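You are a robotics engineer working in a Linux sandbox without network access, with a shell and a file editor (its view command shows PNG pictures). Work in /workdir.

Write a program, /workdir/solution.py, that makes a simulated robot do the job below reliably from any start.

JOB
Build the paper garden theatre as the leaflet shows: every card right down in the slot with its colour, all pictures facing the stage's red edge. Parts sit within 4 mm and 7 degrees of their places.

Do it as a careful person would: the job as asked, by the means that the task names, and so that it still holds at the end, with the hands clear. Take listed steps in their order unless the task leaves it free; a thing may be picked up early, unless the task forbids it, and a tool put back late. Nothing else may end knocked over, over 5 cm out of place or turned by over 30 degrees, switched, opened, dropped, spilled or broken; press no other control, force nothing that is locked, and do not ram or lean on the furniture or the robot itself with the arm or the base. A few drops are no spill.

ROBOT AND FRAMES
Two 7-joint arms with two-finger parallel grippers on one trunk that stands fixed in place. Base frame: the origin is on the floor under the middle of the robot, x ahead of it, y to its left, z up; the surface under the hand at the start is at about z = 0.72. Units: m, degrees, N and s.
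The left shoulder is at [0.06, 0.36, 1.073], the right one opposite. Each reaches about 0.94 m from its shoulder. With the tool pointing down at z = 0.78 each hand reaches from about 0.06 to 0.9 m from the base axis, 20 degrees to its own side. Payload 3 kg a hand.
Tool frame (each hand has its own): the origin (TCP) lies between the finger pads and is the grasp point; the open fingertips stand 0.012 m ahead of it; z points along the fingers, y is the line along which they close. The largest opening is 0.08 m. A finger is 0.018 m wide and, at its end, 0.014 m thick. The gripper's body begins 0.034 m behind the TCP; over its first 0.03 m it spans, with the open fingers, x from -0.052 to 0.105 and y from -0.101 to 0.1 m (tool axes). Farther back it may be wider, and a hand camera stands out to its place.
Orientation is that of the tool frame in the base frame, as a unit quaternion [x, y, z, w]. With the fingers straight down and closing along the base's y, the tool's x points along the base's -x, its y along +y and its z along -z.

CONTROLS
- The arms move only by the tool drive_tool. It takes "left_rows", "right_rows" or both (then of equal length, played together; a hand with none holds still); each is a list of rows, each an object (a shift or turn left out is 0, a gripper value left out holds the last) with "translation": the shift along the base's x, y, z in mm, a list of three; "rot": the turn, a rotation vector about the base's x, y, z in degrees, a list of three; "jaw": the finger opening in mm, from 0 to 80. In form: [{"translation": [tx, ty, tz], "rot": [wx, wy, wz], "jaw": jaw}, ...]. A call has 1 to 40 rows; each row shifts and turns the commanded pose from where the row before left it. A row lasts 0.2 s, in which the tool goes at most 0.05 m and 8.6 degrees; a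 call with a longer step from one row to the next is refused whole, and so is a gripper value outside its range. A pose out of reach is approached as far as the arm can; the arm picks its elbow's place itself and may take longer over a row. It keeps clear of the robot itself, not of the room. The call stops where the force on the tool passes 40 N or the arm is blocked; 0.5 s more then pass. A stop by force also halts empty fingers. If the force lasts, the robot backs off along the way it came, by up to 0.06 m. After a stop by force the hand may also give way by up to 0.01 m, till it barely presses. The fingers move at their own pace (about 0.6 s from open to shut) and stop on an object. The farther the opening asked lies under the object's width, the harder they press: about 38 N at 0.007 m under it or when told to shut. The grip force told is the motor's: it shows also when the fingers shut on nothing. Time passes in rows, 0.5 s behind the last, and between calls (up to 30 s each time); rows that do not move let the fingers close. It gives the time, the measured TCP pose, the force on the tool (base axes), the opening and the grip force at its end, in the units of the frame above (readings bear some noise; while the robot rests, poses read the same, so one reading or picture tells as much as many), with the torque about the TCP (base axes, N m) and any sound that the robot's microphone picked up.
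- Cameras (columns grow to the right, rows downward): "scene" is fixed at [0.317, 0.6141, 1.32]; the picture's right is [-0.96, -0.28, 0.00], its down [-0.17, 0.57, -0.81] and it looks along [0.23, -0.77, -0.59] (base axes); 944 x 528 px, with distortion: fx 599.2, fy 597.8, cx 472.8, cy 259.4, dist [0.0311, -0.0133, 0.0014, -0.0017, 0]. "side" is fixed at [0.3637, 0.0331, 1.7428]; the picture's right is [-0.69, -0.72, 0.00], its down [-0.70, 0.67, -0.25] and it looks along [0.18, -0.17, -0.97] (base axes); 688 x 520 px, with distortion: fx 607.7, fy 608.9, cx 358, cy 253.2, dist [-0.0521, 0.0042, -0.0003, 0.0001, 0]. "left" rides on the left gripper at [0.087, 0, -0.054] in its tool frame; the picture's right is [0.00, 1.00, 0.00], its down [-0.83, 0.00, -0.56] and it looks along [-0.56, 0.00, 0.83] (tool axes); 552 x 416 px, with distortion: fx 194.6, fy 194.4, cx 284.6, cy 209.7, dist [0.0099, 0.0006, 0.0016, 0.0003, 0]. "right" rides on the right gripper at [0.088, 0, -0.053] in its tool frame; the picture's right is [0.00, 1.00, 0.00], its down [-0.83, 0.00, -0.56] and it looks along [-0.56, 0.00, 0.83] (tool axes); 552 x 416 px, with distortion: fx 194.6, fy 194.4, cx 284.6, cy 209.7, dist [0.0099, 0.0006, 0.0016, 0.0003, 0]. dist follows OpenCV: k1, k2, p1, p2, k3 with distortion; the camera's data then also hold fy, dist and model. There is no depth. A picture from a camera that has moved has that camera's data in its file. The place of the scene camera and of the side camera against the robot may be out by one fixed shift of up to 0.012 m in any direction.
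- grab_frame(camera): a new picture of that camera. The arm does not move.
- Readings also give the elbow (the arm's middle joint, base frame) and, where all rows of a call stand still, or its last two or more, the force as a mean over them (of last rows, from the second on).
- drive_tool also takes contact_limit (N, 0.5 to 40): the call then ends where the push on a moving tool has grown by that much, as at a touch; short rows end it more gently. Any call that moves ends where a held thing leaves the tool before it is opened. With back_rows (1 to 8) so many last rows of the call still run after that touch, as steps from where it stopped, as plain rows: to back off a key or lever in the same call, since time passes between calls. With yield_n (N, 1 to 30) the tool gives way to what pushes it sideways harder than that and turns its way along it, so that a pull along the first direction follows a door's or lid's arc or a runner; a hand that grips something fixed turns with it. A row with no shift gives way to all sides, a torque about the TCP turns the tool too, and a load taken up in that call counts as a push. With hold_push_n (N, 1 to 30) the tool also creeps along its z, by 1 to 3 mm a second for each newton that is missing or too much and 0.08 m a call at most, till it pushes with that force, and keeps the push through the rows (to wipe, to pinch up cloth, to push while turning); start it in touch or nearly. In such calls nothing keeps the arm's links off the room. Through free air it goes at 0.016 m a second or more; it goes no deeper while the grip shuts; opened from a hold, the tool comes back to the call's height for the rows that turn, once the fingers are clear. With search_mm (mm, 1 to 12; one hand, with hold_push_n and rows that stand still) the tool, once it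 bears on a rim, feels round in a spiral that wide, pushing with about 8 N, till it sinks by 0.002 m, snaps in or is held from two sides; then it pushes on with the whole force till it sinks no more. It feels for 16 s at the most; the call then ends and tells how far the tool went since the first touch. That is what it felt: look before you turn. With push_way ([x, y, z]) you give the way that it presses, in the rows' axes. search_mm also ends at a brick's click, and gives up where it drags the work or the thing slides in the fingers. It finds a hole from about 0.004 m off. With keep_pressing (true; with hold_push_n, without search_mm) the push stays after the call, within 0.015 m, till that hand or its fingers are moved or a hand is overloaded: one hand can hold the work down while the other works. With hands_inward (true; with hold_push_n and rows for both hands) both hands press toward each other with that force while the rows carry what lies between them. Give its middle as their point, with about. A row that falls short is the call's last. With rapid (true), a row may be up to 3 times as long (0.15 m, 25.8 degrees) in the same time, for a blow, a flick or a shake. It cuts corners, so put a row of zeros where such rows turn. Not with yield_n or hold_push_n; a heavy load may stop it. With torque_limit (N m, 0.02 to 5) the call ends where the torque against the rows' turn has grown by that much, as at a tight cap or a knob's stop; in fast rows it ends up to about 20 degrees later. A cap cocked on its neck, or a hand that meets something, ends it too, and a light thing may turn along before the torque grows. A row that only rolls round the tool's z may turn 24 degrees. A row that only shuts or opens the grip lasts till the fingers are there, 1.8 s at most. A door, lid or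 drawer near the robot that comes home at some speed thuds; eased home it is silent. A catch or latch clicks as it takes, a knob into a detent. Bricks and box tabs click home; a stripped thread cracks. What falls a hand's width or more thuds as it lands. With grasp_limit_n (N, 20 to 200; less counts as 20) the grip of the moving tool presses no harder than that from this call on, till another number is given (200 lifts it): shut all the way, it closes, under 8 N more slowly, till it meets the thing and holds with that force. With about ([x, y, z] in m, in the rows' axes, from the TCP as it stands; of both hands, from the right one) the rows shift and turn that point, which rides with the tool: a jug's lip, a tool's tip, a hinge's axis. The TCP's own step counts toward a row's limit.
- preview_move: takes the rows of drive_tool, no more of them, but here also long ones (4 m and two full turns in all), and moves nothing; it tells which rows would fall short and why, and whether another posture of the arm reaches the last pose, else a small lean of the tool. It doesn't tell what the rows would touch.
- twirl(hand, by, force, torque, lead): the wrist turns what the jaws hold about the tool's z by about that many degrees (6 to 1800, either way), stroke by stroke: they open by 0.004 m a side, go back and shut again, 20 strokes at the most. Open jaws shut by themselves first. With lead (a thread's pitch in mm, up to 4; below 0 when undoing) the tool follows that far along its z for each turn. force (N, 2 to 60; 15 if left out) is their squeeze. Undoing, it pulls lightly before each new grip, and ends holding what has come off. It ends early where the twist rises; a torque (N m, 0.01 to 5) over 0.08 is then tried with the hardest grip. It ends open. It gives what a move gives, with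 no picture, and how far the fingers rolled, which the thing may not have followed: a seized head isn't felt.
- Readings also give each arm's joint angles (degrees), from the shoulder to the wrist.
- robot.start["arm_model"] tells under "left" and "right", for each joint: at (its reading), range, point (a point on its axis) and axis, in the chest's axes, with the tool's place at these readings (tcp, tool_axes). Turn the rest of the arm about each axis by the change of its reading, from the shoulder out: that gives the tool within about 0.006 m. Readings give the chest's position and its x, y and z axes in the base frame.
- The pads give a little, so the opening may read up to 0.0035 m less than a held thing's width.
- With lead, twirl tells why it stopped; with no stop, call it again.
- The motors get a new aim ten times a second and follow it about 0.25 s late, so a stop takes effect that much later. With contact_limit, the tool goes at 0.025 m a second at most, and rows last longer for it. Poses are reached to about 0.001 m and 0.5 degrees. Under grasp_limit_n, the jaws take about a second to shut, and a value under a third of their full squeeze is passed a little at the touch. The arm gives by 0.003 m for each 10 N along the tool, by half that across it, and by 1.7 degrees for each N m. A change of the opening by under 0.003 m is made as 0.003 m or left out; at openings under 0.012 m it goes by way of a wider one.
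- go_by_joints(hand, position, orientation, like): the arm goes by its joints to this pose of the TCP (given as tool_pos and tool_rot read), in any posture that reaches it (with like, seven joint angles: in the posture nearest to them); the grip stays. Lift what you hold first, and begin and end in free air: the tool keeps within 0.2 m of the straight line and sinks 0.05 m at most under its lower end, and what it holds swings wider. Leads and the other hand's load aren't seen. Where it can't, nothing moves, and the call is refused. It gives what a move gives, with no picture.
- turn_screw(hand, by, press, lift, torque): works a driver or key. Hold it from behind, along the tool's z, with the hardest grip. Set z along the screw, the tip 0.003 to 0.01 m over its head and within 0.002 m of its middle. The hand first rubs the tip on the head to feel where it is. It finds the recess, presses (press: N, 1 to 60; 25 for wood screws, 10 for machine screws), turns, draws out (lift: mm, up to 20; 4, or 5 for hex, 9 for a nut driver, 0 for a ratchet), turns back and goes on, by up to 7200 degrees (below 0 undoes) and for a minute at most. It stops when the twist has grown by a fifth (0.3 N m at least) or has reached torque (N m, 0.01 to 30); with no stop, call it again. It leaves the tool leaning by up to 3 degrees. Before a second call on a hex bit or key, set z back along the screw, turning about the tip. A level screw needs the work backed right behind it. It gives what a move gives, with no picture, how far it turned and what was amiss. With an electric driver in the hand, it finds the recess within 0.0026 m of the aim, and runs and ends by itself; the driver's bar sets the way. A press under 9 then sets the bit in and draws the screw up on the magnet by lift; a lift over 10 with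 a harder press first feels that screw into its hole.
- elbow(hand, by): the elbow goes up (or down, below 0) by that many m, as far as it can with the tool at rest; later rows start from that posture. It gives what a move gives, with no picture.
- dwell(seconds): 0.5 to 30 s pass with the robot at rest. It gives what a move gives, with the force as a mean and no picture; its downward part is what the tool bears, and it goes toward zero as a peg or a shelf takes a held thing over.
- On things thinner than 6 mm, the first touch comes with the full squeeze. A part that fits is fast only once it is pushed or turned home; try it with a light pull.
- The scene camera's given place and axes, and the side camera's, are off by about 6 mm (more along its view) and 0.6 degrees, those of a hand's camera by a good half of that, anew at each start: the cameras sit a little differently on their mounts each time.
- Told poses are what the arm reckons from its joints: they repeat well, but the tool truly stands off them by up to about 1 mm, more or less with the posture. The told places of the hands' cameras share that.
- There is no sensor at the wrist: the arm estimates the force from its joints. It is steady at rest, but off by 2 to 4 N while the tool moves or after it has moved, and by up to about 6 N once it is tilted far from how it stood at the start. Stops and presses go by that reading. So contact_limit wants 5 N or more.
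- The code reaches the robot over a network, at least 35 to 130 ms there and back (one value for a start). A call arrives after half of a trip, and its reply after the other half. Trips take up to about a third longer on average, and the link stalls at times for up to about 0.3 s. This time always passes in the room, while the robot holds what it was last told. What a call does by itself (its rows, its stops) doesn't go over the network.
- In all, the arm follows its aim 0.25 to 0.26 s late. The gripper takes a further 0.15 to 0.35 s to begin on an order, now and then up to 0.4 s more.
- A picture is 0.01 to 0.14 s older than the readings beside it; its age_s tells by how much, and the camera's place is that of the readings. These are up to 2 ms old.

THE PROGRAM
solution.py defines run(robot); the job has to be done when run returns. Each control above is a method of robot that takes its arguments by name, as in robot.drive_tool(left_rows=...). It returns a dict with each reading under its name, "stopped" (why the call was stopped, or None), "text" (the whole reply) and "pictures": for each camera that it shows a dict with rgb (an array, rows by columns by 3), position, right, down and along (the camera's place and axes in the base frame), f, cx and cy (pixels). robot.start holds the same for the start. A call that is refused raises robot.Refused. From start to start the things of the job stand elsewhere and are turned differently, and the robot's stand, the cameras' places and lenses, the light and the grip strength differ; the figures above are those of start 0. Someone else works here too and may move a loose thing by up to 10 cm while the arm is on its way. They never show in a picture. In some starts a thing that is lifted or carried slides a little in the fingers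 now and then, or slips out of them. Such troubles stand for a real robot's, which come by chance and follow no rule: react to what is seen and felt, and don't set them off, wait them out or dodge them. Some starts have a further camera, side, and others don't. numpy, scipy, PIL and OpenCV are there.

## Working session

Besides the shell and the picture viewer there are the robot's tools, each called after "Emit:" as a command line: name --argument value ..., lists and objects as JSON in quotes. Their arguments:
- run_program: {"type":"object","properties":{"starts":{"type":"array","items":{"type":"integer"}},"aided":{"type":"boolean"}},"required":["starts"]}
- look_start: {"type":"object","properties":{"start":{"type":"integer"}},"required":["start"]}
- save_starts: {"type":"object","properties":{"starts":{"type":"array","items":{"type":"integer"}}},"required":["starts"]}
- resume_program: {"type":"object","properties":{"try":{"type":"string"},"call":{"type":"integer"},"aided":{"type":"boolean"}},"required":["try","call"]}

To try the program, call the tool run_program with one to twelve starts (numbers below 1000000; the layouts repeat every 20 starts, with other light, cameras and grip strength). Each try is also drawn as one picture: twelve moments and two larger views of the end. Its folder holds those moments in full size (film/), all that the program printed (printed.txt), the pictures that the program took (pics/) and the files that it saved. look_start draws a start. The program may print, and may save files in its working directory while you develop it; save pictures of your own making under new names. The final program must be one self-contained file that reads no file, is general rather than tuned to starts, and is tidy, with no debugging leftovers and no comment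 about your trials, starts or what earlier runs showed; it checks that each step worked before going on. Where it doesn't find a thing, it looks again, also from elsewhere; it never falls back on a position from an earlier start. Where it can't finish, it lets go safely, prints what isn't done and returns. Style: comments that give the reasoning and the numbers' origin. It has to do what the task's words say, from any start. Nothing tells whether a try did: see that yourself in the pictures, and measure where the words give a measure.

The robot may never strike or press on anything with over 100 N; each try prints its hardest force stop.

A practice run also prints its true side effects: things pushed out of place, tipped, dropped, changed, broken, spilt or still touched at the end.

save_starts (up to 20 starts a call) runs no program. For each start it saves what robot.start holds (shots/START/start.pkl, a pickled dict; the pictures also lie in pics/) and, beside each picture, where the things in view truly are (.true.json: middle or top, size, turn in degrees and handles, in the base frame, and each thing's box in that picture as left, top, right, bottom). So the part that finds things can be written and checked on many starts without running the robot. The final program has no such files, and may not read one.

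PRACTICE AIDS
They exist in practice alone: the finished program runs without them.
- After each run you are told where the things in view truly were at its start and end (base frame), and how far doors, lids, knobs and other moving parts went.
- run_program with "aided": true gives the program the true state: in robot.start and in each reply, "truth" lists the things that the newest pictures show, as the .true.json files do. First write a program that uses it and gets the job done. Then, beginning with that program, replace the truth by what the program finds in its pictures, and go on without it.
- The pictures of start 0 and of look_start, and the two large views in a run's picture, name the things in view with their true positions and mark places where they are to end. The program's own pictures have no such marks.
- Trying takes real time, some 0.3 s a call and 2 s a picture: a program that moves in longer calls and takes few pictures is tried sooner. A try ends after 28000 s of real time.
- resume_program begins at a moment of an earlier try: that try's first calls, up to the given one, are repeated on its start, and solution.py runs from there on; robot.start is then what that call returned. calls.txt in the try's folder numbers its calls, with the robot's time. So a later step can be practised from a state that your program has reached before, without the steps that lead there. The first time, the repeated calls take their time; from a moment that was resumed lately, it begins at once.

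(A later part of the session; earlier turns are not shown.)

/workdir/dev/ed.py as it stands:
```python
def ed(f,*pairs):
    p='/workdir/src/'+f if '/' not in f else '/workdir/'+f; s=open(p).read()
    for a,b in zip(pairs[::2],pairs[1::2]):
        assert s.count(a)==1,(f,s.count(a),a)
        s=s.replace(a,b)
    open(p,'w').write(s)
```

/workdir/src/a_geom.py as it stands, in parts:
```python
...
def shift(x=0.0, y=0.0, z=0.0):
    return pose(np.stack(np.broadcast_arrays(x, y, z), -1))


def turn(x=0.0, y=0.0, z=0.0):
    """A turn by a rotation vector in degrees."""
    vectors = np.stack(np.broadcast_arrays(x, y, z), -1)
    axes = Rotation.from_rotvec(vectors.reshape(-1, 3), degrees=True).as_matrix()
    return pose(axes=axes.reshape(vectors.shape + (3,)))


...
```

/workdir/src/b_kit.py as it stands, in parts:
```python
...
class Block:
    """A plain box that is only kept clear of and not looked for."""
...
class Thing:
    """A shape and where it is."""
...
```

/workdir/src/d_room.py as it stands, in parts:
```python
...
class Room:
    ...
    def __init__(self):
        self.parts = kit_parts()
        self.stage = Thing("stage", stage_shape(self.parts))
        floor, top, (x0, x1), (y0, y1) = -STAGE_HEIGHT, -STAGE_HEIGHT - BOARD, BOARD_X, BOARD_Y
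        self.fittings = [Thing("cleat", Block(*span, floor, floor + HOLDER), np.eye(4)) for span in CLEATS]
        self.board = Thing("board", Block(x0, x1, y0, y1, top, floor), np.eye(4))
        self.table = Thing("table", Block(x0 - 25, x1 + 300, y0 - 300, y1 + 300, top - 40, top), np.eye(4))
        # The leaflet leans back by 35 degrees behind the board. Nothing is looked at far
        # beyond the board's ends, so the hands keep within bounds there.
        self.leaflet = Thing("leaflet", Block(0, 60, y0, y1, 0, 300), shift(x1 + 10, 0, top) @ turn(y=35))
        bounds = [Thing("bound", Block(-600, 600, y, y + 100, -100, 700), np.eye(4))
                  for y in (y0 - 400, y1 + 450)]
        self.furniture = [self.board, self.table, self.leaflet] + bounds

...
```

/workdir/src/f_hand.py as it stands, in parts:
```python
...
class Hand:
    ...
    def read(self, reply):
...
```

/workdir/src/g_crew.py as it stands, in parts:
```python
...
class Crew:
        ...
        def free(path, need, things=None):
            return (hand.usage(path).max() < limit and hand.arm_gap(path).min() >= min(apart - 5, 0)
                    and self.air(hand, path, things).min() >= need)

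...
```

```bash
cd /workdir && cat src/i_job.py
```

```text
# ---------------------------------------------------------------------------
# The job
# ---------------------------------------------------------------------------

TRIES = 12   # setbacks that one part may have

# The path is the fingers' run-up to the card.
Push = namedtuple("Push", "cost hand card path way stroke")


class Builder(Crew):
    """Takes the parts one by one, sets them into their slots and mends what goes wrong."""

    def __init__(self, robot):
        super().__init__(robot)
        self.grips = {}
        self.tasks = []      # parts with their slots; each waits for those after it
        self.wedged = set()  # parts that were in the way and couldn't be moved
        self.attempt = None  # the hand and its pose for the grip or the setting at hand

    def route(self, part, slot):
        """A route that leaves all else alone, or else one that has other cards moved first."""
        if part not in self.grips:
            self.grips[part] = face_grips(part.shape)
        grips = self.grips[part]
        if abs(part.pose[2, 2]) > 0.4 and not self.holder_of(part):
            ground = Relief(self.room.ground(), part.pose[:3, 3])
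            grips = joined(grips, edge_grips(part.shape, part.pose, ground),
                           scoop_grips(part.shape, part.pose, grips))
        busy = self.wedged | {task[0] for task in self.tasks}
        for loose in ([], self.room.cards(*busy)):
            route = Route(self, part, slot, grips, loose)
            if route.holds:
                return route
        raise NoGrip(f"there is no way to get the {part.name} from where it is into its slot")

    def clearing(self, route):
        """The task that takes one card out of a route's way: into an empty holder, which
        keeps to the leaflet's order, or failing that into its own slot in the stage."""
        room, part = self.room, route.blockers[-1]
        if room.is_home(part) and part.kind != "figure":
            # What rests on it comes off first.
            part = [other for other in [part] + room.of_kind("comb", "sign") if room.is_home(other)][-1]
        slots = [other.holder for other in room.of_kind(part.kind) if other.holder]
        slots.sort(key=lambda slot: distance_between(slot.pose, (part.holder or part.seat).pose))
        for slot in slots + [part.seat] * (part.kind in ("figure", "wide")):
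            there = Thing("card", part.shape, shift(z=[0, LIFT, 2 * LIFT]) @ room.pose_of(slot))
            if gaps([there], route.needed + room.cards()).min() > 6:
                return part, slot
        self.wedged.add(route.blockers[-1])
        raise Trouble(f"there is no place for the {part.name} out of the way")

    def pushes(self, part):
        """For each way in which a card can be slid, the best push that a hand has for it."""
        things = self.room.kit(part) + self.room.furniture
        for way, stroke, gain in slides(self.room, part):
            tools, run_up, costs = face_touches(part) if lies(part) else rim_touches(part, way)

            def cramped(i):
                before = shift(z=[[0], [20], [50]]) @ pose(run_up) @ tools[i]
                along = pose(np.linspace(-20 * (not lies(part)), stroke, 5)[:, None, None] * way + 2 * UP) @ tools[i]
                air = np.r_[gaps(gripper(before.reshape(-1, 4, 4), 0), things + [part], 5.5),
                            gaps(gripper(along.reshape(-1, 4, 4), 0), things, 5.5)]
                return crowding(air.reshape(-1, len(i)).min(0))

            options = []
            for hand in self.hands:
                strain = np.maximum(hand.strain(tools), hand.strain(pose(stroke * way) @ tools))
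                options += [Push(cost, hand, part, np.linspace(pose(run_up) @ tools[i], tools[i], 40), way, stroke)
                            for i, cost in zip(*cheapest(costs + strain - gain, cramped))]
            yield from sorted(options, key=lambda push: push.cost)[:1]

    def frees(self, push, part):
        """Whether a part would have a route after this push."""
        before, push.card.pose = push.card.pose, pose(push.stroke * push.way) @ push.card.pose
        try:
            return bool(self.route(part, part.seat))
        except NoGrip:
            return False
        finally:
            push.card.pose = before

    def nudge(self, part):
        """Where a card lies or leans so close to something that no finger gets between them,
        slide it aside, or the loose card that it touches."""
        hand = self.nearest_hand(part.pose[:3, 3])
        self.inspect(hand, part, hand.tool)
        cards = [card for card in self.room.cards()
                 if card in self.wedged or gaps([Thing("card", card.shape, card.pose[None])], [part])[0] < 10]
        pushes = sorted((push for card in cards for push in self.pushes(card)), key=lambda push: push.cost)
        if not pushes:
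            raise NoWay(f"there is no room to push the {part.name}")
        _, hand, card, path, way, stroke = next((push for push in pushes if self.frees(push, part)), pushes[0])
        self.park(hand.other)
        hand.set_jaw(0)
        self.travel(hand, path[0])
        if lies(card):
            # Under a light press a card sticks to the rubber more than to the board.
            hand.feel(shift(z=-5) @ path[-1], limit=5.0, pace=1.0)
            hand.move(pose(stroke * way) @ hand.tool, pace=3.0, hold_push_n=5, push_way=[0, 0, -1])
        else:
            # More than the joints' friction reads as the hand turns back, less than moves the board.
            hand.feel(pose(stroke * way) @ path[np.argmax(gaps(gripper(path, 0), [card]) < 0.5)], limit=12.0)
            hand.move(path[0], pace=12.0)
        hand.move(shift(z=50) @ hand.tool, pace=12.0)
        hand.set_jaw(opening(CARD))
        hopes = pose(np.outer(np.arange(stroke + 5), way)) @ card.pose
        views = self.look(hand, card, hopes[-5], hand.tool)
        card.pose = hopes[merit(card.shape, hopes, self.screen(views, card), 3).argmax()]
        self.wedged.clear()
        self.update(card, views)

    def update(self, part, views):
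        """Measure a part again; if it isn't where it was, it counts as lost."""
        part.last, part.pose = part.pose, self.measure(part, views, part.pose)
        if part.pose is None:
            raise Trouble(f"the {part.name} is not where it was")

    def inspect(self, hand, part, like):
        """Look at a resting part and measure it, from two more sides if the first views
        don't show it. Returns the views."""
        where, views = part.pose, []
        for _ in range(2):
            views += self.look(hand, part, where, like, views)
            part.last, part.pose = where, self.measure(part, views, where)
            if part.pose is not None:
                return views
        raise Trouble(f"the {part.name} is not where it was")

    def update_held(self, hand, views):
        """Measure a part in one hand from the other's views. Held by its faces it can only
        have slid and turned in the pads' plane; held by its edges it may also have tilted."""
        part, spread = hand.part, (12, 0, 12, 0, 40, 0) if hand.width == CARD else (4, 1, 3, 20, 30, 8)
        hopes = hand.tool @ step(np.random.default_rng(2).normal(0, spread, (20000, 6))) @ inverse(hand.grip)
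        views = self.screen(views, part)
        hopes = np.r_[part.pose[None], shortlist(part.shape, [hopes], views, 4, 6, 6)]
        where = self.measure(part, views, climb(part.shape, hopes, views, 2.0, (3, 2, 1, 0))[0][0])
        if where is None:
            raise Trouble(f"the {part.name} doesn't show in the {hand.name} hand")
        part.pose, hand.grip = where, inverse(where) @ hand.tool

    def show(self, hand):
        """Hold a card up to the other hand, to see how it sits in the fingers."""
        self.park(hand.other)
        part, grip = hand.part, hand.grip
        # The other hand gets to where it could point at either face.
        between = shift(*(grip[:2, 3] + part.shape.middle[:2]) / 2)
        lookers = [between @ face @ turn(z=spin) @ shift(z=-100)
                   for face in FACES for spin in range(0, 360, 90)]
        (where, _), looker = min(((self.meeting(part, hand, grip, looker), looker) for looker in lookers),
                                 key=lambda way: way[0][1] + 0.3 * way[1][2, 2])
        if where is not None:
            self.travel(hand, where @ grip)
        self.update_held(hand, self.look(hand.other, part, part.pose, part.pose @ looker))
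        # Across the pads the fingers know better than the other arm's camera.
        hand.grip = grip @ step(six_of(inverse(grip) @ hand.grip) * (1, 0, 1, 0, 1, 0))
        self.park(hand.other)

    def take(self, part, hold, views):
        """Grip a part where it rests, or where the other hand holds it, and get it clear."""
        hand, giver = hold.hand, hold.hand.other
        self.attempt = hand, part.pose @ hold.reach
        self.travel(hand, part.pose @ hold.reach @ shift(z=-STANDOFF))
        # One more view from right before the grip makes up for changes since the others.
        views = views + [hand.view()]
        if giver.part:
            self.update_held(giver, views)
        else:
            self.update(part, views)
        goal = part.pose @ hold.reach
        if angle_between(goal, hand.tool) > 10 or distance_between(goal @ shift(z=-STANDOFF), hand.tool) > 15:
            raise Trouble(f"the {part.name} is not quite where it was")
        hand.move(goal @ shift(z=-STANDOFF + 5), jaw=hold.jaw, still=2)
        idle = hand.force
        try:
            self.close_on(part, hold, goal)
        except Trouble:
            self.let_go(hand, hold.span, goal @ shift(z=-STANDOFF))
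            raise
        # The pads square the card up to them; what is left is its shift and turn between them.
        hand.grip = hold.grip @ step(six_of(inverse(goal) @ hand.tool) * (1, 0, 1, 0, 1, 0))
        hand.width = hold.width
        if giver.part:
            giver.part, hand.part = None, part
            self.let_go(giver, giver.width, giver.tool @ shift(z=-STANDOFF - 20))
            self.park(giver)
        else:
            start, resting, hand.part = hand.tool, part.pose, part
            self.lift(hand, idle)
            if hold.span > hold.width:
                self.swing_in(hand, start, resting)
            self.step_aside(hand)

    def close_on(self, part, hold, goal):
        """Come in from the standoff and shut the fingers."""
        hand = hold.hand
        touched = hand.feel(goal @ shift(z=-6))
        if not touched and hold.span > CARD:
            # Down to what the card lies on, then back by as much as the arm gave at the touch.
            if hand.feel(goal @ shift(z=3 * (hold.width > CARD)), limit=5.0, pace=1.0):
                hand.move(hand.tool @ shift(z=-1.5), still=2)
        elif touched or hand.feel(goal):
            raise Trouble(f"the fingers met something on their way to the {part.name}")
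        hand.shut(hold.span)
        # A card's thickness is known better than the width between two of its edges.
        least, most = (width + side * (6 if width > CARD else 1.5)
                       for width, side in ((hold.width, -1), (hold.span, 1)))
        if not least < hand.jaw < most:
            raise Trouble(f"the grip on the {part.name} is {hand.jaw:.1f} mm wide, not {hold.span:.1f}")

    def swing_in(self, hand, start, resting):
        """Raise a scooped card until it hangs free and lies flat on the pads, then grip firmly."""
        before, now = (place(where, hand.part.shape.skin)[:, 2].min() for where in (resting, hand.part.pose))
        hand.move(shift(z=max(before - now, 0) + 10) @ hand.tool, pace=4.0)
        hand.set_jaw(0, grasp_limit_n=200)
        if hand.jaw > CARD + 1.5:
            self.sink(hand, start, (12, 0))
            self.let_go(hand, hand.jaw, hand.tool @ shift(z=-STANDOFF))
            raise Trouble("there is more than one card between the fingers")

    def lift(self, hand, idle):
        """Draw a part up. If it jams in its holder, the loose board comes along."""
        start = hand.tool
        hand.move(shift(z=LIFT + 2) @ start, pace=3.0)
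        # The joints' friction reads 2 to 4 N against the last move, so end going down, as
        # for the idle reading. One end of the board weighs 7 N.
        hand.move(shift(z=LIFT) @ start, still=2)
        if hand.force[2] > idle[2] - 5:
            return
        # Set the board down again. A touch on the way shows that the part was free after all.
        if self.sink(hand, start, (12, 0)) > 5:
            hand.move(shift(z=LIFT) @ start, pace=3.0)
            return
        name = hand.part.name
        self.let_go(hand, hand.width, start @ shift(z=-STANDOFF))
        raise Trouble(f"the {name} sticks")

    def step_aside(self, hand):
        """A fallen card may reach under another one or through its window, so that it has
        to be drawn out sideways before it goes up."""
        cards = self.room.cards(hand.part)
        reach, bearing = np.r_[[(0, 0)], grid([15, 35, 60], np.radians(np.arange(0, 360, 45)))].T
        goals = shift(reach * np.cos(bearing), reach * np.sin(bearing)) @ hand.tool

        def rubbing(which):
            paths = [np.r_[np.linspace(hand.tool, goal, 20), shift(z=np.arange(0, 120, 3)) @ goal]
                     for goal in goals[which]]
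            return np.array([np.maximum(2 - self.air(hand, path, cards, 0), 0).sum() for path in paths])

        if rubbing([0])[0] > 2:
            best, _ = cheapest(reach / 20 + 2 * hand.usage(goals).max(1) ** 2, rubbing)
            self.glide(hand, next(glides(hand.tool, goals[best[0]])))

    def let_go(self, hand, width, away):
        hand.part = None
        hand.drive([{"jaw": min(max(opening(width), hand.jaw + 8), 80)}, {}])
        hand.move(away, pace=12.0)
        if hand.jaw > opening(CARD) + 3:
            hand.set_jaw(opening(CARD))

    def sink(self, hand, aim, heights):
        """Lower a part over its place, mending the sideways error at each height on the
        way. Tells how far above its place it ends."""
        for height in heights:
            if hand.feel(shift(z=height) @ aim):
                break
        return hand.tool[2, 3] - aim[2, 3]

    def lay_down(self, hand, tool):
        """Lower the held part onto the board and let go. It may topple, so it counts as lost."""
        part = hand.part
        self.travel(hand, shift(z=LIFT + SAG) @ tool)
        self.sink(hand, tool, (15, 8, -2))
        part.last, part.pose, part.slipped, hand.part = part.pose, None, None, None
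        self.let_go(hand, hand.width, hand.tool @ shift(z=-STANDOFF))

    def rub_in(self, hand, aim, axes, lowest):
        """Work a comb down onto wide cards that lean. Their tops may be 6 mm off, and the
        mouths of its notches catch 4.5 mm; once caught, they follow it back to the middle.
        They also have 1 mm of play along their slots."""
        for along, across in ((2.5, 0.7), (-2.5, -0.7), (4, -0.7), (-4, 0.7),
                              (5.5, 0), (-5.5, 0), (1.5, 1), (-1.5, -1)):
            aside = pose(axes @ (along, 0, across)) @ aim
            # The arm gives 0.3 mm for each N; 5 N are enough to drag a card along.
            height = hand.tool[2, 3] - aim[2, 3] + 0.3 * (hand.force[2] - 5)
            hand.move(shift(z=height) @ aside, pace=1.5)
            if self.sink(hand, aside, (4.0,)) < 5.5:
                return self.sink(hand, aim, (3.5, lowest))
        return hand.tool[2, 3] - aim[2, 3]

    def seat(self, hand, slot, tip, searching):
        """Set the held part into a slot and let go of it."""
        part, entry = hand.part, slot.entry

        def aim():
            """The tool's pose with the part right down, as the stage was last measured."""
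            return self.room.pose_of(slot) @ tipped(tip) @ hand.grip

        self.attempt = hand, aim()
        self.travel(hand, shift(z=entry + SAG + 14) @ aim())
        # Cards and fingers may hide the stage; on a second try it has just been checked.
        if slot is part.seat and not self.register([hand.view()]) and not searching:
            raise Trouble("the stage doesn't show where it was")
        # A tipped card would jam when it leans by more than the slot's play; it drops
        # the rest of the way. A tab is in after 4 mm, a notch only in its second half.
        lowest = max(1.0, entry - 1 / np.tan(np.radians(abs(tip) + 0.1)))
        inside = max(entry - 4 if entry <= TAB else 5.0, lowest + 1)
        axes = self.room.pose_of(slot)[:3, :3]
        # The slots take a card from 1 mm off across and 2 mm off along.
        offsets = [(0, 0), (0, 1.2), (0, -1.2), (2.5, 0), (-2.5, 0), (2.5, 1.2), (-2.5, -1.2)]
        for along, across in offsets if searching else offsets[:1]:
            goal = pose(axes @ (along, 0, across)) @ aim()
            height = self.sink(hand, goal, (entry + 9, entry + 5, entry + 2, entry - 3, lowest))
            if slot is part.seat and part.kind == "comb" and inside <= height < 14:
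                height = self.rub_in(hand, goal, axes, lowest)
            if height < inside:
                self.let_go(hand, CARD, shift(z=STANDOFF - 10) @ hand.tool)
                part.pose = self.room.pose_of(slot)
                return
            # If it has slid down in the fingers, it may stand at the slot's bottom after all.
            hand.move(shift(z=height + entry + 5) @ goal, pace=6.0)
            if height > entry + 3:
                break
        if searching:
            # It may hang askew from the very fingertips, which only a new grip mends.
            hand.failures += [aim()] * 2
        raise Trouble(f"the {part.name} doesn't go into its slot")

    def pick(self, part, slot):
        """Look at a resting part and take it. Returns the route; there is none if the part
        is in the slot already, and nothing is taken if others have to be moved first."""
        if part.pose is None:
            self.hunt(part)
        hand, route = None, self.route(part, slot)
        # What a look shows may call for another grip, or for the other hand and its own look.
        for _ in range(2):
            first = route.holds[0]
            if first.hand is not hand and not route.blockers:
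                hand = first.hand
                self.park(hand.other)
                views = self.inspect(hand, part, part.pose @ first.reach)
                if self.room.sits_in(part, slot):
                    return None
                if distance_between(part.pose, part.last) > 2 or angle_between(part.pose, part.last) > 3:
                    route = self.route(part, slot)
        if not route.blockers:
            self.take(part, route.holds[0], views)
        return route

    def bring(self, part, slot):
        """Bring a part into a slot and see that it sits there, or return a task that has
        to come first."""
        # It isn't known just how a card sits in the fingers after a setback or a scoop.
        unsure = self.holder_of(part) is not None
        if not unsure:
            route = self.pick(part, slot)
            if route and route.blockers:
                return self.clearing(route)
            unsure = route and route.holds[0].span > route.holds[0].width
        if unsure:
            if self.holder_of(part).width == CARD:
                self.show(self.holder_of(part))
            route = self.route(part, slot)
        if route and route.stopover is not None:
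            self.lay_down(route.holds[0].hand, route.stopover)
            raise Trouble(f"the {part.name} had to be moved to where there is room for a better grip")
        if route:
            for hold in route.holds[1:]:
                giver = hold.hand.other
                self.park(hold.hand)
                self.travel(giver, hold.meeting @ giver.grip)
                views = self.look(hold.hand, part, part.pose, part.pose @ hold.grip)
                self.update_held(giver, views)
                self.take(part, hold, views)
            hand = route.holds[-1].hand
            self.seat(hand, slot, route.tip, unsure or slot is not part.seat)
            self.inspect(hand, part, hand.tool)
            if not self.room.sits_in(part, slot):
                off, _, turned = self.room.misplacement(part, slot)
                raise Trouble(f"the {part.name} is {off:.1f} mm and {turned:.1f} degrees off")
        # The combs will set a leaning card upright, and others keep their distance anyway.
        part.pose = self.room.pose_of(slot)
        return None

    def recover(self):
        """After a setback: open empty fingers, and see where the board is."""
        for hand in self.hands:
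            if not hand.part and hand.jaw < opening(CARD) - 3:
                hand.move(shift(z=LIFT) @ hand.tool, pace=12.0)
                hand.set_jaw(opening(CARD))
        free = [hand for hand in self.hands if not hand.part]
        self.check_stage(min(free, key=lambda hand: distance_between(hand.tool, self.room.stage.pose)))

    def build(self):
        """Work through the parts that aren't home, until all are or one has had its tries."""
        setbacks = dict.fromkeys(self.room.parts, 0)
        while True:
            self.tasks = self.tasks or [(part, part.seat) for part in self.room.not_home()[:1]]
            if not self.tasks or setbacks[self.tasks[-1][0]] >= TRIES:
                return
            (part, slot), self.attempt = self.tasks[-1], None
            try:
                first = self.bring(part, slot)
                setbacks[part] += bool(first) / 2
                self.tasks = self.tasks + [first] if first else self.tasks[:-1]
            except Trouble as trouble:
                print(f"{trouble}; looking again")
                setbacks[part] += 2 if isinstance(trouble, NoWay) else 1
                if self.attempt and part.pose is not None:
                    self.attempt[0].failures += [self.attempt[1]] * (2 if isinstance(trouble, NoWay) else 1)
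                resting = part.pose is not None and not self.holder_of(part)
                if resting and isinstance(trouble, NoWay) and len(self.tasks) > 1:
                    self.wedged.add(self.tasks.pop()[0])
                elif resting and isinstance(trouble, NoGrip):
                    with contextlib.suppress(Trouble):
                        self.nudge(part)
                with contextlib.suppress(Trouble):
                    self.recover()

    def set_down(self, hand):
        """Put a part that can't be seated back where it was taken, or gently onto the
        board's free front."""
        part, back = hand.part, hand.part.last @ hand.grip
        above = shift(z=LIFT + SAG) @ back
        tools = [back] if np.isfinite(hand.strain(above)) and self.air(hand, above[None])[0] > 3 else []
        for where in (self.room.pose_of(part.seat), part.pose):
            tools += self.open_ground(hand, part, where, hand.grip, hand.width)
        if tools:
            self.lay_down(hand, tools[0])

    def finish(self):
        """Leave both hands empty and clear of the work."""
        for hand in sorted(self.hands, key=lambda hand: hand.part is not None):
            for action in (self.set_down, self.park) if hand.part else (self.park,):
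                try:
                    action(hand)
                except Trouble as trouble:
                    print(trouble)


def run(robot):
    """Build the theatre, leave the hands clear, and tell what isn't done."""
    builder = Builder(robot)
    try:
        builder.survey()
        builder.build()
    except Trouble as trouble:
        print(trouble)
    finally:
        builder.finish()
    left = [part.name for part in builder.room.not_home()]
    print("Not done: " + ", ".join(left) if left else "The theatre is built.")
```

```bash
cd /workdir && cat dev/ed.py dev/mk.sh dev/t57.py dev/salt.py dev/drop.py dev/lint.py && cat dev/st.py | head -80
```

```text
def ed(f,*pairs):
    p='/workdir/src/'+f if '/' not in f else '/workdir/'+f; s=open(p).read()
    for a,b in zip(pairs[::2],pairs[1::2]):
        assert s.count(a)==1,(f,s.count(a),a)
        s=s.replace(a,b)
    open(p,'w').write(s)
#!/bin/bash
# mk.sh [extra dev files]: builds solution.py
cd /workdir; cat src/[0a-z]_*.py "$@" > solution.py; python3 -m py_compile solution.py; wc -l solution.py
exec(open('dev/h.py').read())
B,views,p,D=load(33,109,134); p.pose=D['out']; B.tasks=[(p,p.seat)]
for h in B.hands: h.tool=h.rest
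t=time.time()
qs=sorted(B.pushes(p),key=lambda q:q.cost); print(time.time()-t)
for q in qs: print(round(q.cost,1),q.hand.name,q.way,q.stroke,six_of(inverse(B.room.stage.pose)@q.path[-1]),B.frees(q,p))
SALT = 12; DROP_P = dict(figure=0.0, wide=0.3, comb=0.4, sign=0.5, backdrop=0.6); AGAIN = (); SKIP = ()

# ===== injected drops (development only) =====
def inject(spy, k):
    B = G.get('B')
    if not B: return
    if 'dice' not in G: G['dice'] = np.random.default_rng(int(spy.start['pictures']['scene']['rgb'][::7, ::7].sum()) + SALT); G['plan'] = {}
    dice = G['dice']
    for h in B.hands:
        rows = k.get(h.name + '_rows')
        if not rows or not h.part or h.width > CARD or 'contact_limit' in k: continue
        run = np.cumsum([norm(np.array(r.get('translation', [0, 0, 0]))) for r in rows])
        if h.part.name not in G['plan']: G['plan'][h.part.name] = dice.uniform(30, 300) if dice.random() < DROP_P.get(h.part.name, DROP_P[h.part.kind]) else 1e9
        left = G['plan'][h.part.name]; G['plan'][h.part.name] -= run[-1]
        if left < run[-1]:
            i = max(int(np.searchsorted(run, left)) - 2, 0); G['plan'][h.part.name] = 1e9
            spy.r.drive_tool(**{h.name + '_rows': rows[:i] + [dict(rows[i], jaw=9)] + rows[i + 1:i + 4]}); G['calls'] += 1
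            k[h.name + '_rows'] = [{'jaw': 0}]; P('INJECT', h.part.name)
            if h.part.name in AGAIN and dice.random() < 0.5: G['plan'][h.part.name] = dice.uniform(600, 1200)
_init = Builder.__init__
def a_init(self, robot): _init(self, robot); G['B'] = self
Builder.__init__ = a_init
def dev_build(self):
    """Go on with the other parts where one has had its tries."""
    global TRIES
    TRIES = 7
    skip = {p for p in self.room.parts if p.kind in SKIP}; home = self.room.is_home
    while True:
        self.room.is_home = lambda part: part in skip or home(part)
        _build(self)
        self.room.is_home = home
        if not self.tasks: return
        part = self.tasks[0][0]; skip.add(part); P('GIVEUP', part.name)
        for hand in self.hands:
            if hand.part:
                with contextlib.suppress(Trouble): self.set_down(hand)
                if hand.part: return
        for p, _ in self.tasks: p.last = None
        self.tasks = []
_build = Builder.build
Builder.build = dev_build
import ast,builtins,re,symtable,collections
src=open('/workdir/solution.py').read(); tree=ast.parse(src)
top=symtable.symtable(src,'s','exec'); glob={s.get_name() for s in top.get_symbols() if s.is_assigned() or s.is_imported() or s.is_namespace()}
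def walk(t):
    for s in t.get_symbols():
        if s.is_global() and s.is_referenced() and s.get_name() not in glob and not hasattr(builtins,s.get_name()): print('undefined',s.get_name(),t.get_name())
        if t.get_type()=='function' and s.is_local() and s.is_assigned() and not s.is_referenced() and s.get_name()!='_' and not any(s.get_name() in [x.get_name() for x in c.get_symbols()] for c in t.get_children()): print('unused local',s.get_name(),t.get_name())
    for c in t.get_children(): walk(c)
walk(top)
uses=collections.Counter(n.id if isinstance(n,ast.Name) else n.attr for n in ast.walk(tree) if isinstance(n,(ast.Name,ast.Attribute)) and isinstance(n.ctx,ast.Load))
defs={n.name for n in ast.walk(tree) if isinstance(n,(ast.FunctionDef,ast.ClassDef))}|glob|{n.attr for n in ast.walk(tree) if isinstance(n,ast.Attribute) and isinstance(n.ctx,ast.Store)}
print('unused',[d for d in defs if not uses[d] and not d.startswith('__')])
print([l.strip() for l in src.splitlines() if re.search(r'#.*(trial|start \d|\brun\b|tried|debug|earlier)|open\(|pickle',l)])
exec(open('dev/h.py').read())
def state(s,name):
    """Builder with all parts before 'name' in the stage and the rest in their holders."""
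    class R: start=pickle.load(open('/workdir/shots/0/start.pkl','rb'))
    B=Builder(R); S=true_stage(s); B.room.set_stage(S)
    for p in B.room.parts: p.pose=home(p.name,S); B.room.add_holder(p)
    for p in B.room.parts:
        if p.name==name: break
        p.pose=B.room.pose_of(p.seat)
    for h in B.hands: h.tool=h.rest; h.jaw=15
    B.tasks=[(p,p.seat)]
    return B,p
def PV(f):
    import json
    c=json.load(open(f[:-4]+'.json')); c['rgb']=cv2.imread(f)[...,::-1]
    return View(c,np.eye(4))
from scipy.optimize import linprog
TRUE_CLEATS=[]
def settle(B,p,xy,yaw,up):
    """Rest a card on the ground (no other cards): lowest middle over tilts; None if it touches a card."""
    sh=p.shape; things=B.room.ground()
    if TRUE_CLEATS: things=[t for t in things if t.name!='cleats']+[Thing('c',b,B.room.stage.pose) for b in TRUE_CLEATS]
    rel=Relief(things,np.r_[xy,0])
    pts=np.vstack([along_edge(sh.rings[0],1.5)[0],sh.inner_points(2,0)])
    com=np.r_[sh.inner_points(1,0).mean(0),0]
    tx,ty=grid(np.arange(-40,41,2.),np.arange(-40,41,2.)).T
    P=shift(*xy)@turn(x=tx,y=ty)@turn(z=yaw)@turn(y=0 if up else 180)@pose(-com)
    q=place(P,at_level(pts,-1.5 if up else 1.5))
    z=(rel.under(q)-q[...,2]).max(1)
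    i=z.argmin(); W=shift(z=z[i])@P[i]
    if gaps([Thing('c',sh,W[None])],B.room.cards(p))[0]<0: return None
    return W
def sample(seed):
    d=np.random.default_rng(seed)
    names=list(HOME)[:10]; name=names[d.integers(10)]; s=int(d.integers(20))
    B,p=state(s,name); a=p.pose[:2,3]; b=B.room.pose_of(p.seat)[:2,3]
    while True:
        xy=a+(b-a)*np.clip(d.uniform(-0.2,1.2),0,1)+d.normal(0,25,2)
        p.how=(xy,d.uniform(0,360),d.integers(2)); W=settle(B,p,*p.how)
        if W is not None: p.pose=W; return B,p,s
```

```bash
cd /workdir && python3 - <<'E'
exec(open('dev/ed.py').read())
ed('d_room.py','''        # The leaflet leans back by 35 degrees behind the board. Nothing is looked at far
        # beyond the board's ends, so the hands keep within bounds there.
        self.leaflet = Thing("leaflet", Block(0, 60, y0, y1, 0, 300), shift(x1 + 10, 0, top) @ turn(y=35))
''','''        # The leaflet leans back by 35 degrees behind the board, whose right end it leaves free.
        self.leaflet = Thing("leaflet", Block(0, 60, -300, y1, 0, 300), shift(x1 + 10, 0, top) @ turn(y=35))
        # Nothing is looked at far beyond the board's ends, so the hands keep within bounds there.
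''')
E
dev/mk.sh; head -30 dev/h.py; timeout 550 python3 dev/t57.py
```

```text
2465 solution.py
import sys,pickle,time,os,glob
for f in sorted(glob.glob('/workdir/src/[a-z]_*.py')): exec(compile(open(f).read(),f,'exec'))
np.set_printoptions(precision=2,suppress=True,linewidth=200)
def save(name,rgb): cv2.imwrite(f'/workdir/v/{name}.png',np.clip(rgb,0,255).astype(np.uint8)[...,::-1])
def L(run,s,n): return pickle.load(open(f'/workdir/runs/{run:03d}_start{s}/{n}.pkl','rb'))
OFF={0:(0,0),1:(150,100),13:(150,100),2:(100,-100),3:(150,-50),4:(50,50),10:(50,50),5:(50,0),19:(50,0),6:(50,-50),7:(-50,0),8:(-50,-50),16:(-50,-50),9:(50,-100),11:(0,100),12:(0,100),14:(-50,100),15:(0,-100),17:(0,50),18:(150,50)}
def true_stage(s): o=OFF[s%20]; return shift(610+o[0],-120+o[1],743)
HOME={'bird':(-70,-208),'tree':(5,-140),'butterfly':(-70,-276),'lupin':(-145,-344),'tulip':(-145,-208),'daisy':(-145,-276),'watering can':(-70,-344),'toadstool':(-70,-140),'rose':(-145,-140),'gate':(5,-208),'backdrop':(82,200),'green arch':(-92,200),'yellow arch':(24,200),'purple arch':(-150,200),'pink arch':(-34,200),'right comb':(-30,315),'left comb':(-30,360),'sign':(75,-290)}
def home(n,S): return S@shift(*HOME[n],-17)@(turn(z=90) if 'comb' in n else np.eye(4))@UPRIGHT
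def V(run,s,n,h,M=None,things=()):
    p=L(run,s,n); hp=p[h+'_hand']; T=pose(1000*np.array(hp[0]),Rotation.from_quat(hp[1]).as_matrix())
    v=View(p,T); v.jaw=hp[2]*1000
    if M is not None: v.pose=v.anchor@M[0]; v.white=M[1]
    return v.cover(gripper(T,v.jaw)[:-1]+list(things))
_VI=View.__init__
def _vi(s,picture,tool):
    _VI(s,picture,tool); s.picture=picture
View.__init__=_vi
def _rgb(s):
    p=s.picture; f,cx,cy=p['f'],p['cx'],p['cy']
    maps=cv2.initUndistortRectifyMap(np.array([[f,0,cx],[0,p.get('fy',f),cy],[0,0,1]]),np.array(p['dist'],float),None,np.array([[2*f,0,2*cx],[0,2*f,2*cy],[0,0,1]]),s.size.tolist(),cv2.CV_32FC1)
    return cv2.remap(np.ascontiguousarray(p['rgb']),*maps,cv2.INTER_CUBIC)
View.rgb=property(_rgb)
def overlay(v,things,col=(0,255,255),gain=1.0,im=None):
    if im is None: im=np.clip(v.rgb*gain,0,255).astype(np.uint8)
    for t in things:
        for r in t.shape.rings:
            c=place(inverse(v.pose)@t.pose,np.c_[r,np.full(len(r),t.shape.faces[1])])
            if c[:,2].min()>10: cv2.polylines(im,[np.int32(8*(c[:,:2]/c[:,2:]*v.f+v.centre))],True,col,1,cv2.LINE_AA,shift=3)
    return im
0.44606709480285645
-12.2 right [ 0.51 -0.86  0.  ] 37 [ 100.94 -287.11   -1.55    0.71  179.94   -0.14] True
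-11.1 right [0.49 0.87 0.  ] 29 [ 100.93 -297.     -1.55    0.71  179.94   -0.14] False
-10.3 right [ 0.87 -0.49  0.  ] 15 [ 100.94 -287.11   -1.55    0.71  179.94   -0.14] False
-10.3 right [0.86 0.51 0.  ] 15 [ 100.94 -287.11   -1.55    0.71  179.94   -0.14] False
-9.6 right [ 0.01 -1.    0.  ] 60 [ 100.94 -287.11   -1.55    0.71  179.94   -0.14] True
-9.5 right [-0.01  1.    0.  ] 60 [ 100.94 -287.11   -1.55    0.71  179.94   -0.14] False
```

```bash
cd /workdir && python3 dev/lint.py; awk 'length>110{print FILENAME": "FNR": "length}' src/*.py; cat dev/wrap.py; cat dev/salt_long.py; cat dev/dig.py
```

```text
unused local rim __init__
unused local camera misfit
unused local back misfit
unused local points fallen_poses
unused local limit draw_back
unused local yaw circle_stage
unused local places find_standing
unused local feet find_standing
unused local height survey
unused local views survey
unused local fixed __init__
unused local foot slides
unused local between show
unused []
['# What has failed is tried in another way next time.', "# The path is the fingers' run-up to the card."]
src/h_route.py: 178: 114
src/h_slide.py: 40: 111
src/i_job.py: 63: 117
src/i_job.py: 71: 115
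src/i_job.py: 95: 111


# ===== development wrapper =====
import pickle, time, traceback
np.set_printoptions(precision=1, suppress=True, linewidth=220)
LOG = open('log.txt', 'w'); JLOG = open('joints.txt', 'w'); T0 = time.time(); G = {'n': 0, 'truth': [], 'clock': 0, 'calls': 0, 'pics': 0}
def P(*a): print(f"[{G['calls']} {G['clock']:.0f}s {time.time()-T0:.0f}r]", *a, file=LOG, flush=True)
_print = print
def print(*a, **k):
    if k: return _print(*a, **k)
    P('PRINT', *a); _print(*a)
class Spy:
    def __init__(s, r): s.r = r; s.start = r.start; s.Refused = r.Refused
    def __getattr__(s, n):
        def call(**k):
            if n == 'drive_tool': inject(s, k)
            r = getattr(s.r, n)(**k); G['calls'] += 1; G['clock'] = r.get('clock', G['clock'])
            if r.get('truth'): G['truth'] = r['truth']
            if r.get('stopped') or r.get('sound'):
                h = 'left' if 'left_rows' in k else 'right'
                P('STOP', h, (r['stopped'] or '')[:95], r.get('sound'), np.array(r[h+'_tool_pos'])*1000, r[h+'_wrist_force'], r[h+'_grip_width'])
            if n in ('drive_tool', 'elbow'):
                for h in ('left', 'right'):
                    if h+'_rows' in k or k.get('hand') == h: _print(G['calls'], n[0], h[0], *np.round(1000*np.array(r[h+'_tool_pos'])), *r[h+'_tool_rot'], *r[h+'_joint angles'], *r[h+'_wrist_force'], file=JLOG, flush=True)
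            G['last'] = r; G.setdefault('joints', {}).update({h: r[h+'_joint angles'] for h in ('left', 'right') if h+'_joint angles' in r})
            return r
        return call
def inject(spy, k): pass
def truth_of(part, near):
    key = part.name.split()[-1].replace('sign', 'pedi')
    T = [t for t in G['truth'] if key in t['name']]
    if not T: return ''
    t = min(T, key=lambda t: norm(1000*np.array(t['centre'])-near))
    return f"err {near-1000*np.array(t['centre'])} true yaw {t['yaw']} tilt {t['tilt']} z {t['foot_top_z']}"
def around(cls, name, after):
    f = getattr(cls, name)
    def g(self, *a, **k):
        out = f(self, *a, **k); after(self, out, *a, **k); return out
    setattr(cls, name, g)
def dump(self, tag, views, **more):
    G['n'] += 1
    pickle.dump(dict(views=[v.dev for v in views], poses=[v.pose for v in views], stage=self.room.stage.pose,
        parts={p.name: p.pose for p in self.room.parts}, homes={p.name: p.holder and tuple(p.holder) for p in self.room.parts}, holders=[(np.r_[f.shape.low, f.shape.high], f.pose) for f in self.room.fittings[6:]], truth=G['truth'], **more), open(f"m{G['n']:03d}_{tag}.pkl", 'wb'))
    return G['n']
def a_view(self, v):
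    p = dict(G['last']['pictures'][self.name]); G['pics'] += 1
    cv2.imwrite(f"p{G['pics']:03d}.png", p.pop('rgb')[..., ::-1])
    v.dev = dict(n=G['pics'], cam=p, hand=self.name, tool=self.tool, jaw=self.jaw, white=self.white, other=(self.other.tool, self.other.jaw))
around(Hand, 'view', a_view)
def a_measure(self, out, part, views, guess):
    w = guess if out is None else out
    e, c, vis = rate(part.shape, w[None], views); n = dump(self, 'measure', views, part=part.name, guess=guess, out=out)
    P('  measure', n, part.name, 'NONE' if out is None else six_of(inverse(guess) @ out), f'e{e[0]:.2f} c{c[0]:.2f} v{vis[0]:.2f}', [round(float(merit(part.shape, w[None], [v])[0]), 2) for v in views], truth_of(part, place(w, part.shape.middle)))
around(Crew, 'measure', a_measure)
_register = Crew.register
def a_register(self, views, reach=36):
    s = self.room.stage; before = s.pose; ok = False
    try: ok = _register(self, views, reach); return ok
    finally:
        n = dump(self, 'register', views)
        P('  register', n, ok, np.round(six_of(s.pose), 2).tolist(), np.round(six_of(inverse(before) @ s.pose), 1).tolist(), f'e{rate(s.shape, s.pose[None], views)[0][0]:.2f}')
Crew.register = a_register
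_spot = Room.spot_fallen
def a_spot(self, part, centre, views):
    poses, merits = _spot(self, part, centre, views)
    class Me: room = self
    n = dump(Me, 'spot', views, part=part.name, centre=centre, last=part.last, guess=poses[0])
    P('  spot', n, part.name, np.round(merits[:5], 2).tolist(), truth_of(part, place(poses[0], part.shape.middle)))
    return poses, merits
Room.spot_fallen = a_spot
around(Crew, 'find_stage', lambda self, out: P('stage', six_of(self.room.stage.pose)))
around(Crew, 'calibrate', lambda self, out, hand, views: P('calib', dump(self, 'calib', views), hand.name, len(views), np.round(six_of(inverse(views[0].told_mount) @ hand.mount), 2).tolist(), np.round(six_of(self.room.stage.pose), 2).tolist(), np.round(hand.white, 2).tolist()))
around(Crew, 'find_standing', lambda self, out, group, views: P('standing', dump(self, 'standing', views), len(views), [(p.name[:5], None if p.pose is None else (inverse(self.room.stage.pose) @ p.pose)[:2, 3].round().tolist()) for p in group]))
_route = Builder.route
def a_route(self, part, slot):
    t = time.process_time(); hand = self.holder_of(part)
    n = dump(self, 'route', [], part=part.name, slot=tuple(slot), held=hand and (hand.name, hand.grip, hand.width), tools=[h.tool for h in self.hands])
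    try: r = _route(self, part, slot)
    except Trouble: P('noroute', n, part.name); raise
    P('route', part.name, ' > '.join(f"{h.hand.name}({h.grip[0,3]:.0f},{h.grip[1,3]:.0f}) z{h.grip[:3,2]} w{h.span:.0f} k{angle_between(h.grip, h.reach):.0f}" for h in r.holds), 'STOPOVER' if r.stopover is not None else f'T{r.tip:.0f}', n, 'blockers', [b.name for b in r.blockers], f'{time.process_time()-t:.0f}cpu')
    return r
Builder.route = a_route
around(Builder, 'take', lambda self, out, part, hold, views: P('  took', part.name, f'jaw {hold.hand.jaw:.1f}', six_of(inverse(hold.grip) @ hold.hand.grip), G['last'][hold.hand.name+'_joint angles'], truth_of(part, place(part.pose, part.shape.middle))))
_lift = Builder.lift
def a_lift(self, hand, idle):
    try: _lift(self, hand, idle)
    finally: P('  lift', idle, hand.force)
Builder.lift = a_lift
around(Builder, 'sink', lambda self, out, hand, aim, heights: P('  sink', f'{out:.1f}', (hand.tool-aim)[:2, 3], G['last'][hand.name+'_wrist_force'], truth_of(hand.part, place(hand.part.pose, hand.part.shape.middle))))
around(Builder, 'bring', lambda self, out, part, slot: P('CLEAR' if out else 'HOME' if slot is part.seat else 'PARKED', part.name, out and out[0].name))
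_order = Hand.order
def a_order(self, control, **k):
    before = self.elbow
    out = _order(self, control, **k)
    if 'by' in k: P('  elbow', self.name, before, self.elbow, G['last'][self.name+'_joint angles'])
    return out
Hand.order = a_order
around(Crew, 'unwind', lambda self, out, hand: P('UNWIND', hand.name, out, hand.joints))
_travel = Crew.travel
def a_travel(self, hand, goal):
    start = hand.tool
    try: _travel(self, hand, goal)
    except Trouble as t:
        if 'slipped' not in str(t):
            P('  TRAVEL', t, six_of(start), six_of(goal), six_of(hand.tool), G['joints'].get(hand.name), hand.force, (G['last'].get('text') or '')[:300].replace('\n', ' '))
            dump(self, 'travel', [], hand=hand.name, start=start, goal=goal, tools=[h.tool for h in self.hands], jaws=[h.jaw for h in self.hands], held=hand.part and hand.part.name, grip=hand.grip, lasts={p.name: p.last for p in self.room.parts})
        raise
Crew.travel = a_travel
_run = run
def run(robot):
    try: _run(Spy(robot))
    except Exception:
        P(traceback.format_exc()); _print(traceback.format_exc()[-600:])
    import resource; P('END', resource.getrusage(0).ru_maxrss // 1024, 'MB', round(time.process_time()), 'cpu')
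SALT = 11; DROP_P = dict(figure=0.45, wide=0.0, comb=0.0, sign=0.0); AGAIN = (); SKIP = ('wide', 'comb', 'sign')
_ho, _eg = Route.handed_over, edge_grips
def edge_grips(shape, where, ground):
    g = _eg(shape, where, ground); B = G['B']
    G['force'] = abs(where[2, 2]) > 0.9 and norm(place(inverse(B.room.stage.pose) @ where, shape.middle)[:2] - (-150, 0)) > 50 and (g.widths > 40).any()
    return Grips(*(a[g.widths > 40] for a in g)) if G['force'] else g
def ho(self):
    force = G.pop('force', False)
    return [] if force and next(self.stopovers(), None) else _ho(self)
Route.handed_over = ho
import re,sys,glob
run=int(sys.argv[1])
for d in ([f'/workdir/runs/{run:03d}_start{s}' for s in sys.argv[2:]] or sorted(glob.glob(f'/workdir/runs/{run:03d}_*'))):
    print('==',d[-10:]); cur=[]; bad=False
    for l in open(d+'/log.txt'):
        m=re.match(r'\[(\d+) \d+s \d+r\]\s+(.*)',l)
        if not m: print(l.rstrip()[:150]); continue
        c,t=m[1],m[2]
        if t.startswith('route'):
            hs=re.findall(r'(left|right)\(.*?w(\d+) (k\d\d)?',t); cur.append('R'+'>'.join(h[0]+w+k for h,w,k in hs))
        elif t.startswith('measure'):
            q=re.match(r'measure (\d+) .*?(NONE|\]) e.*err \[(.*?)\].*tilt (\d+)',t)
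            if q:
                e=max(abs(float(x)) for x in q[3].split())
                if q[2]=='NONE' or e>2.5: cur.append(f"m{q[1]}{'N' if q[2]=='NONE' else ''}:{e:.0f}")
                elif q[4]!='0' and not any(x==f't{q[4]}' for x in cur): cur.append(f't{q[4]}')
        elif t.startswith(('TROUBLE','PRINT')):
            t=re.sub(r'TROUBLE |PRINT |the | from where.*|; looking again| on their way.*','',t); cur.append(f'@{c}<{t}>'); bad=True
        elif t.startswith('INJECT'): cur.append('INJ')
        elif t.startswith('UNWIND'): cur.append(f'@{c}UNW'+t.split()[2][0]); bad=True
        elif t.startswith('took'): cur.append('took')
        elif t.startswith('sink'): cur.append('s'+t.split()[1].split('.')[0])
        elif t.startswith('STOP') and 'changed by' not in t: cur.append(f'@{c}STOP:'+('block' if 'blocked' in t else 'slip' if 'left the' in t else 'force' if 'passed' in t else t[30:70])); bad=True
        elif t.startswith('register') and 'False' in t: cur.append('noreg')
        elif t.startswith(('HOME','GIVEUP','CLEAR','PARKED')):
            if bad or len(cur)>5: print(' ',t,':',re.sub(r'<[a-z ]+ slipped out of \w+ hand>','<slip>',' '.join(cur))[:420])
            cur=[]; bad=False
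        elif t.startswith('END'): print(' ',t,' '.join(cur)[:200])
```

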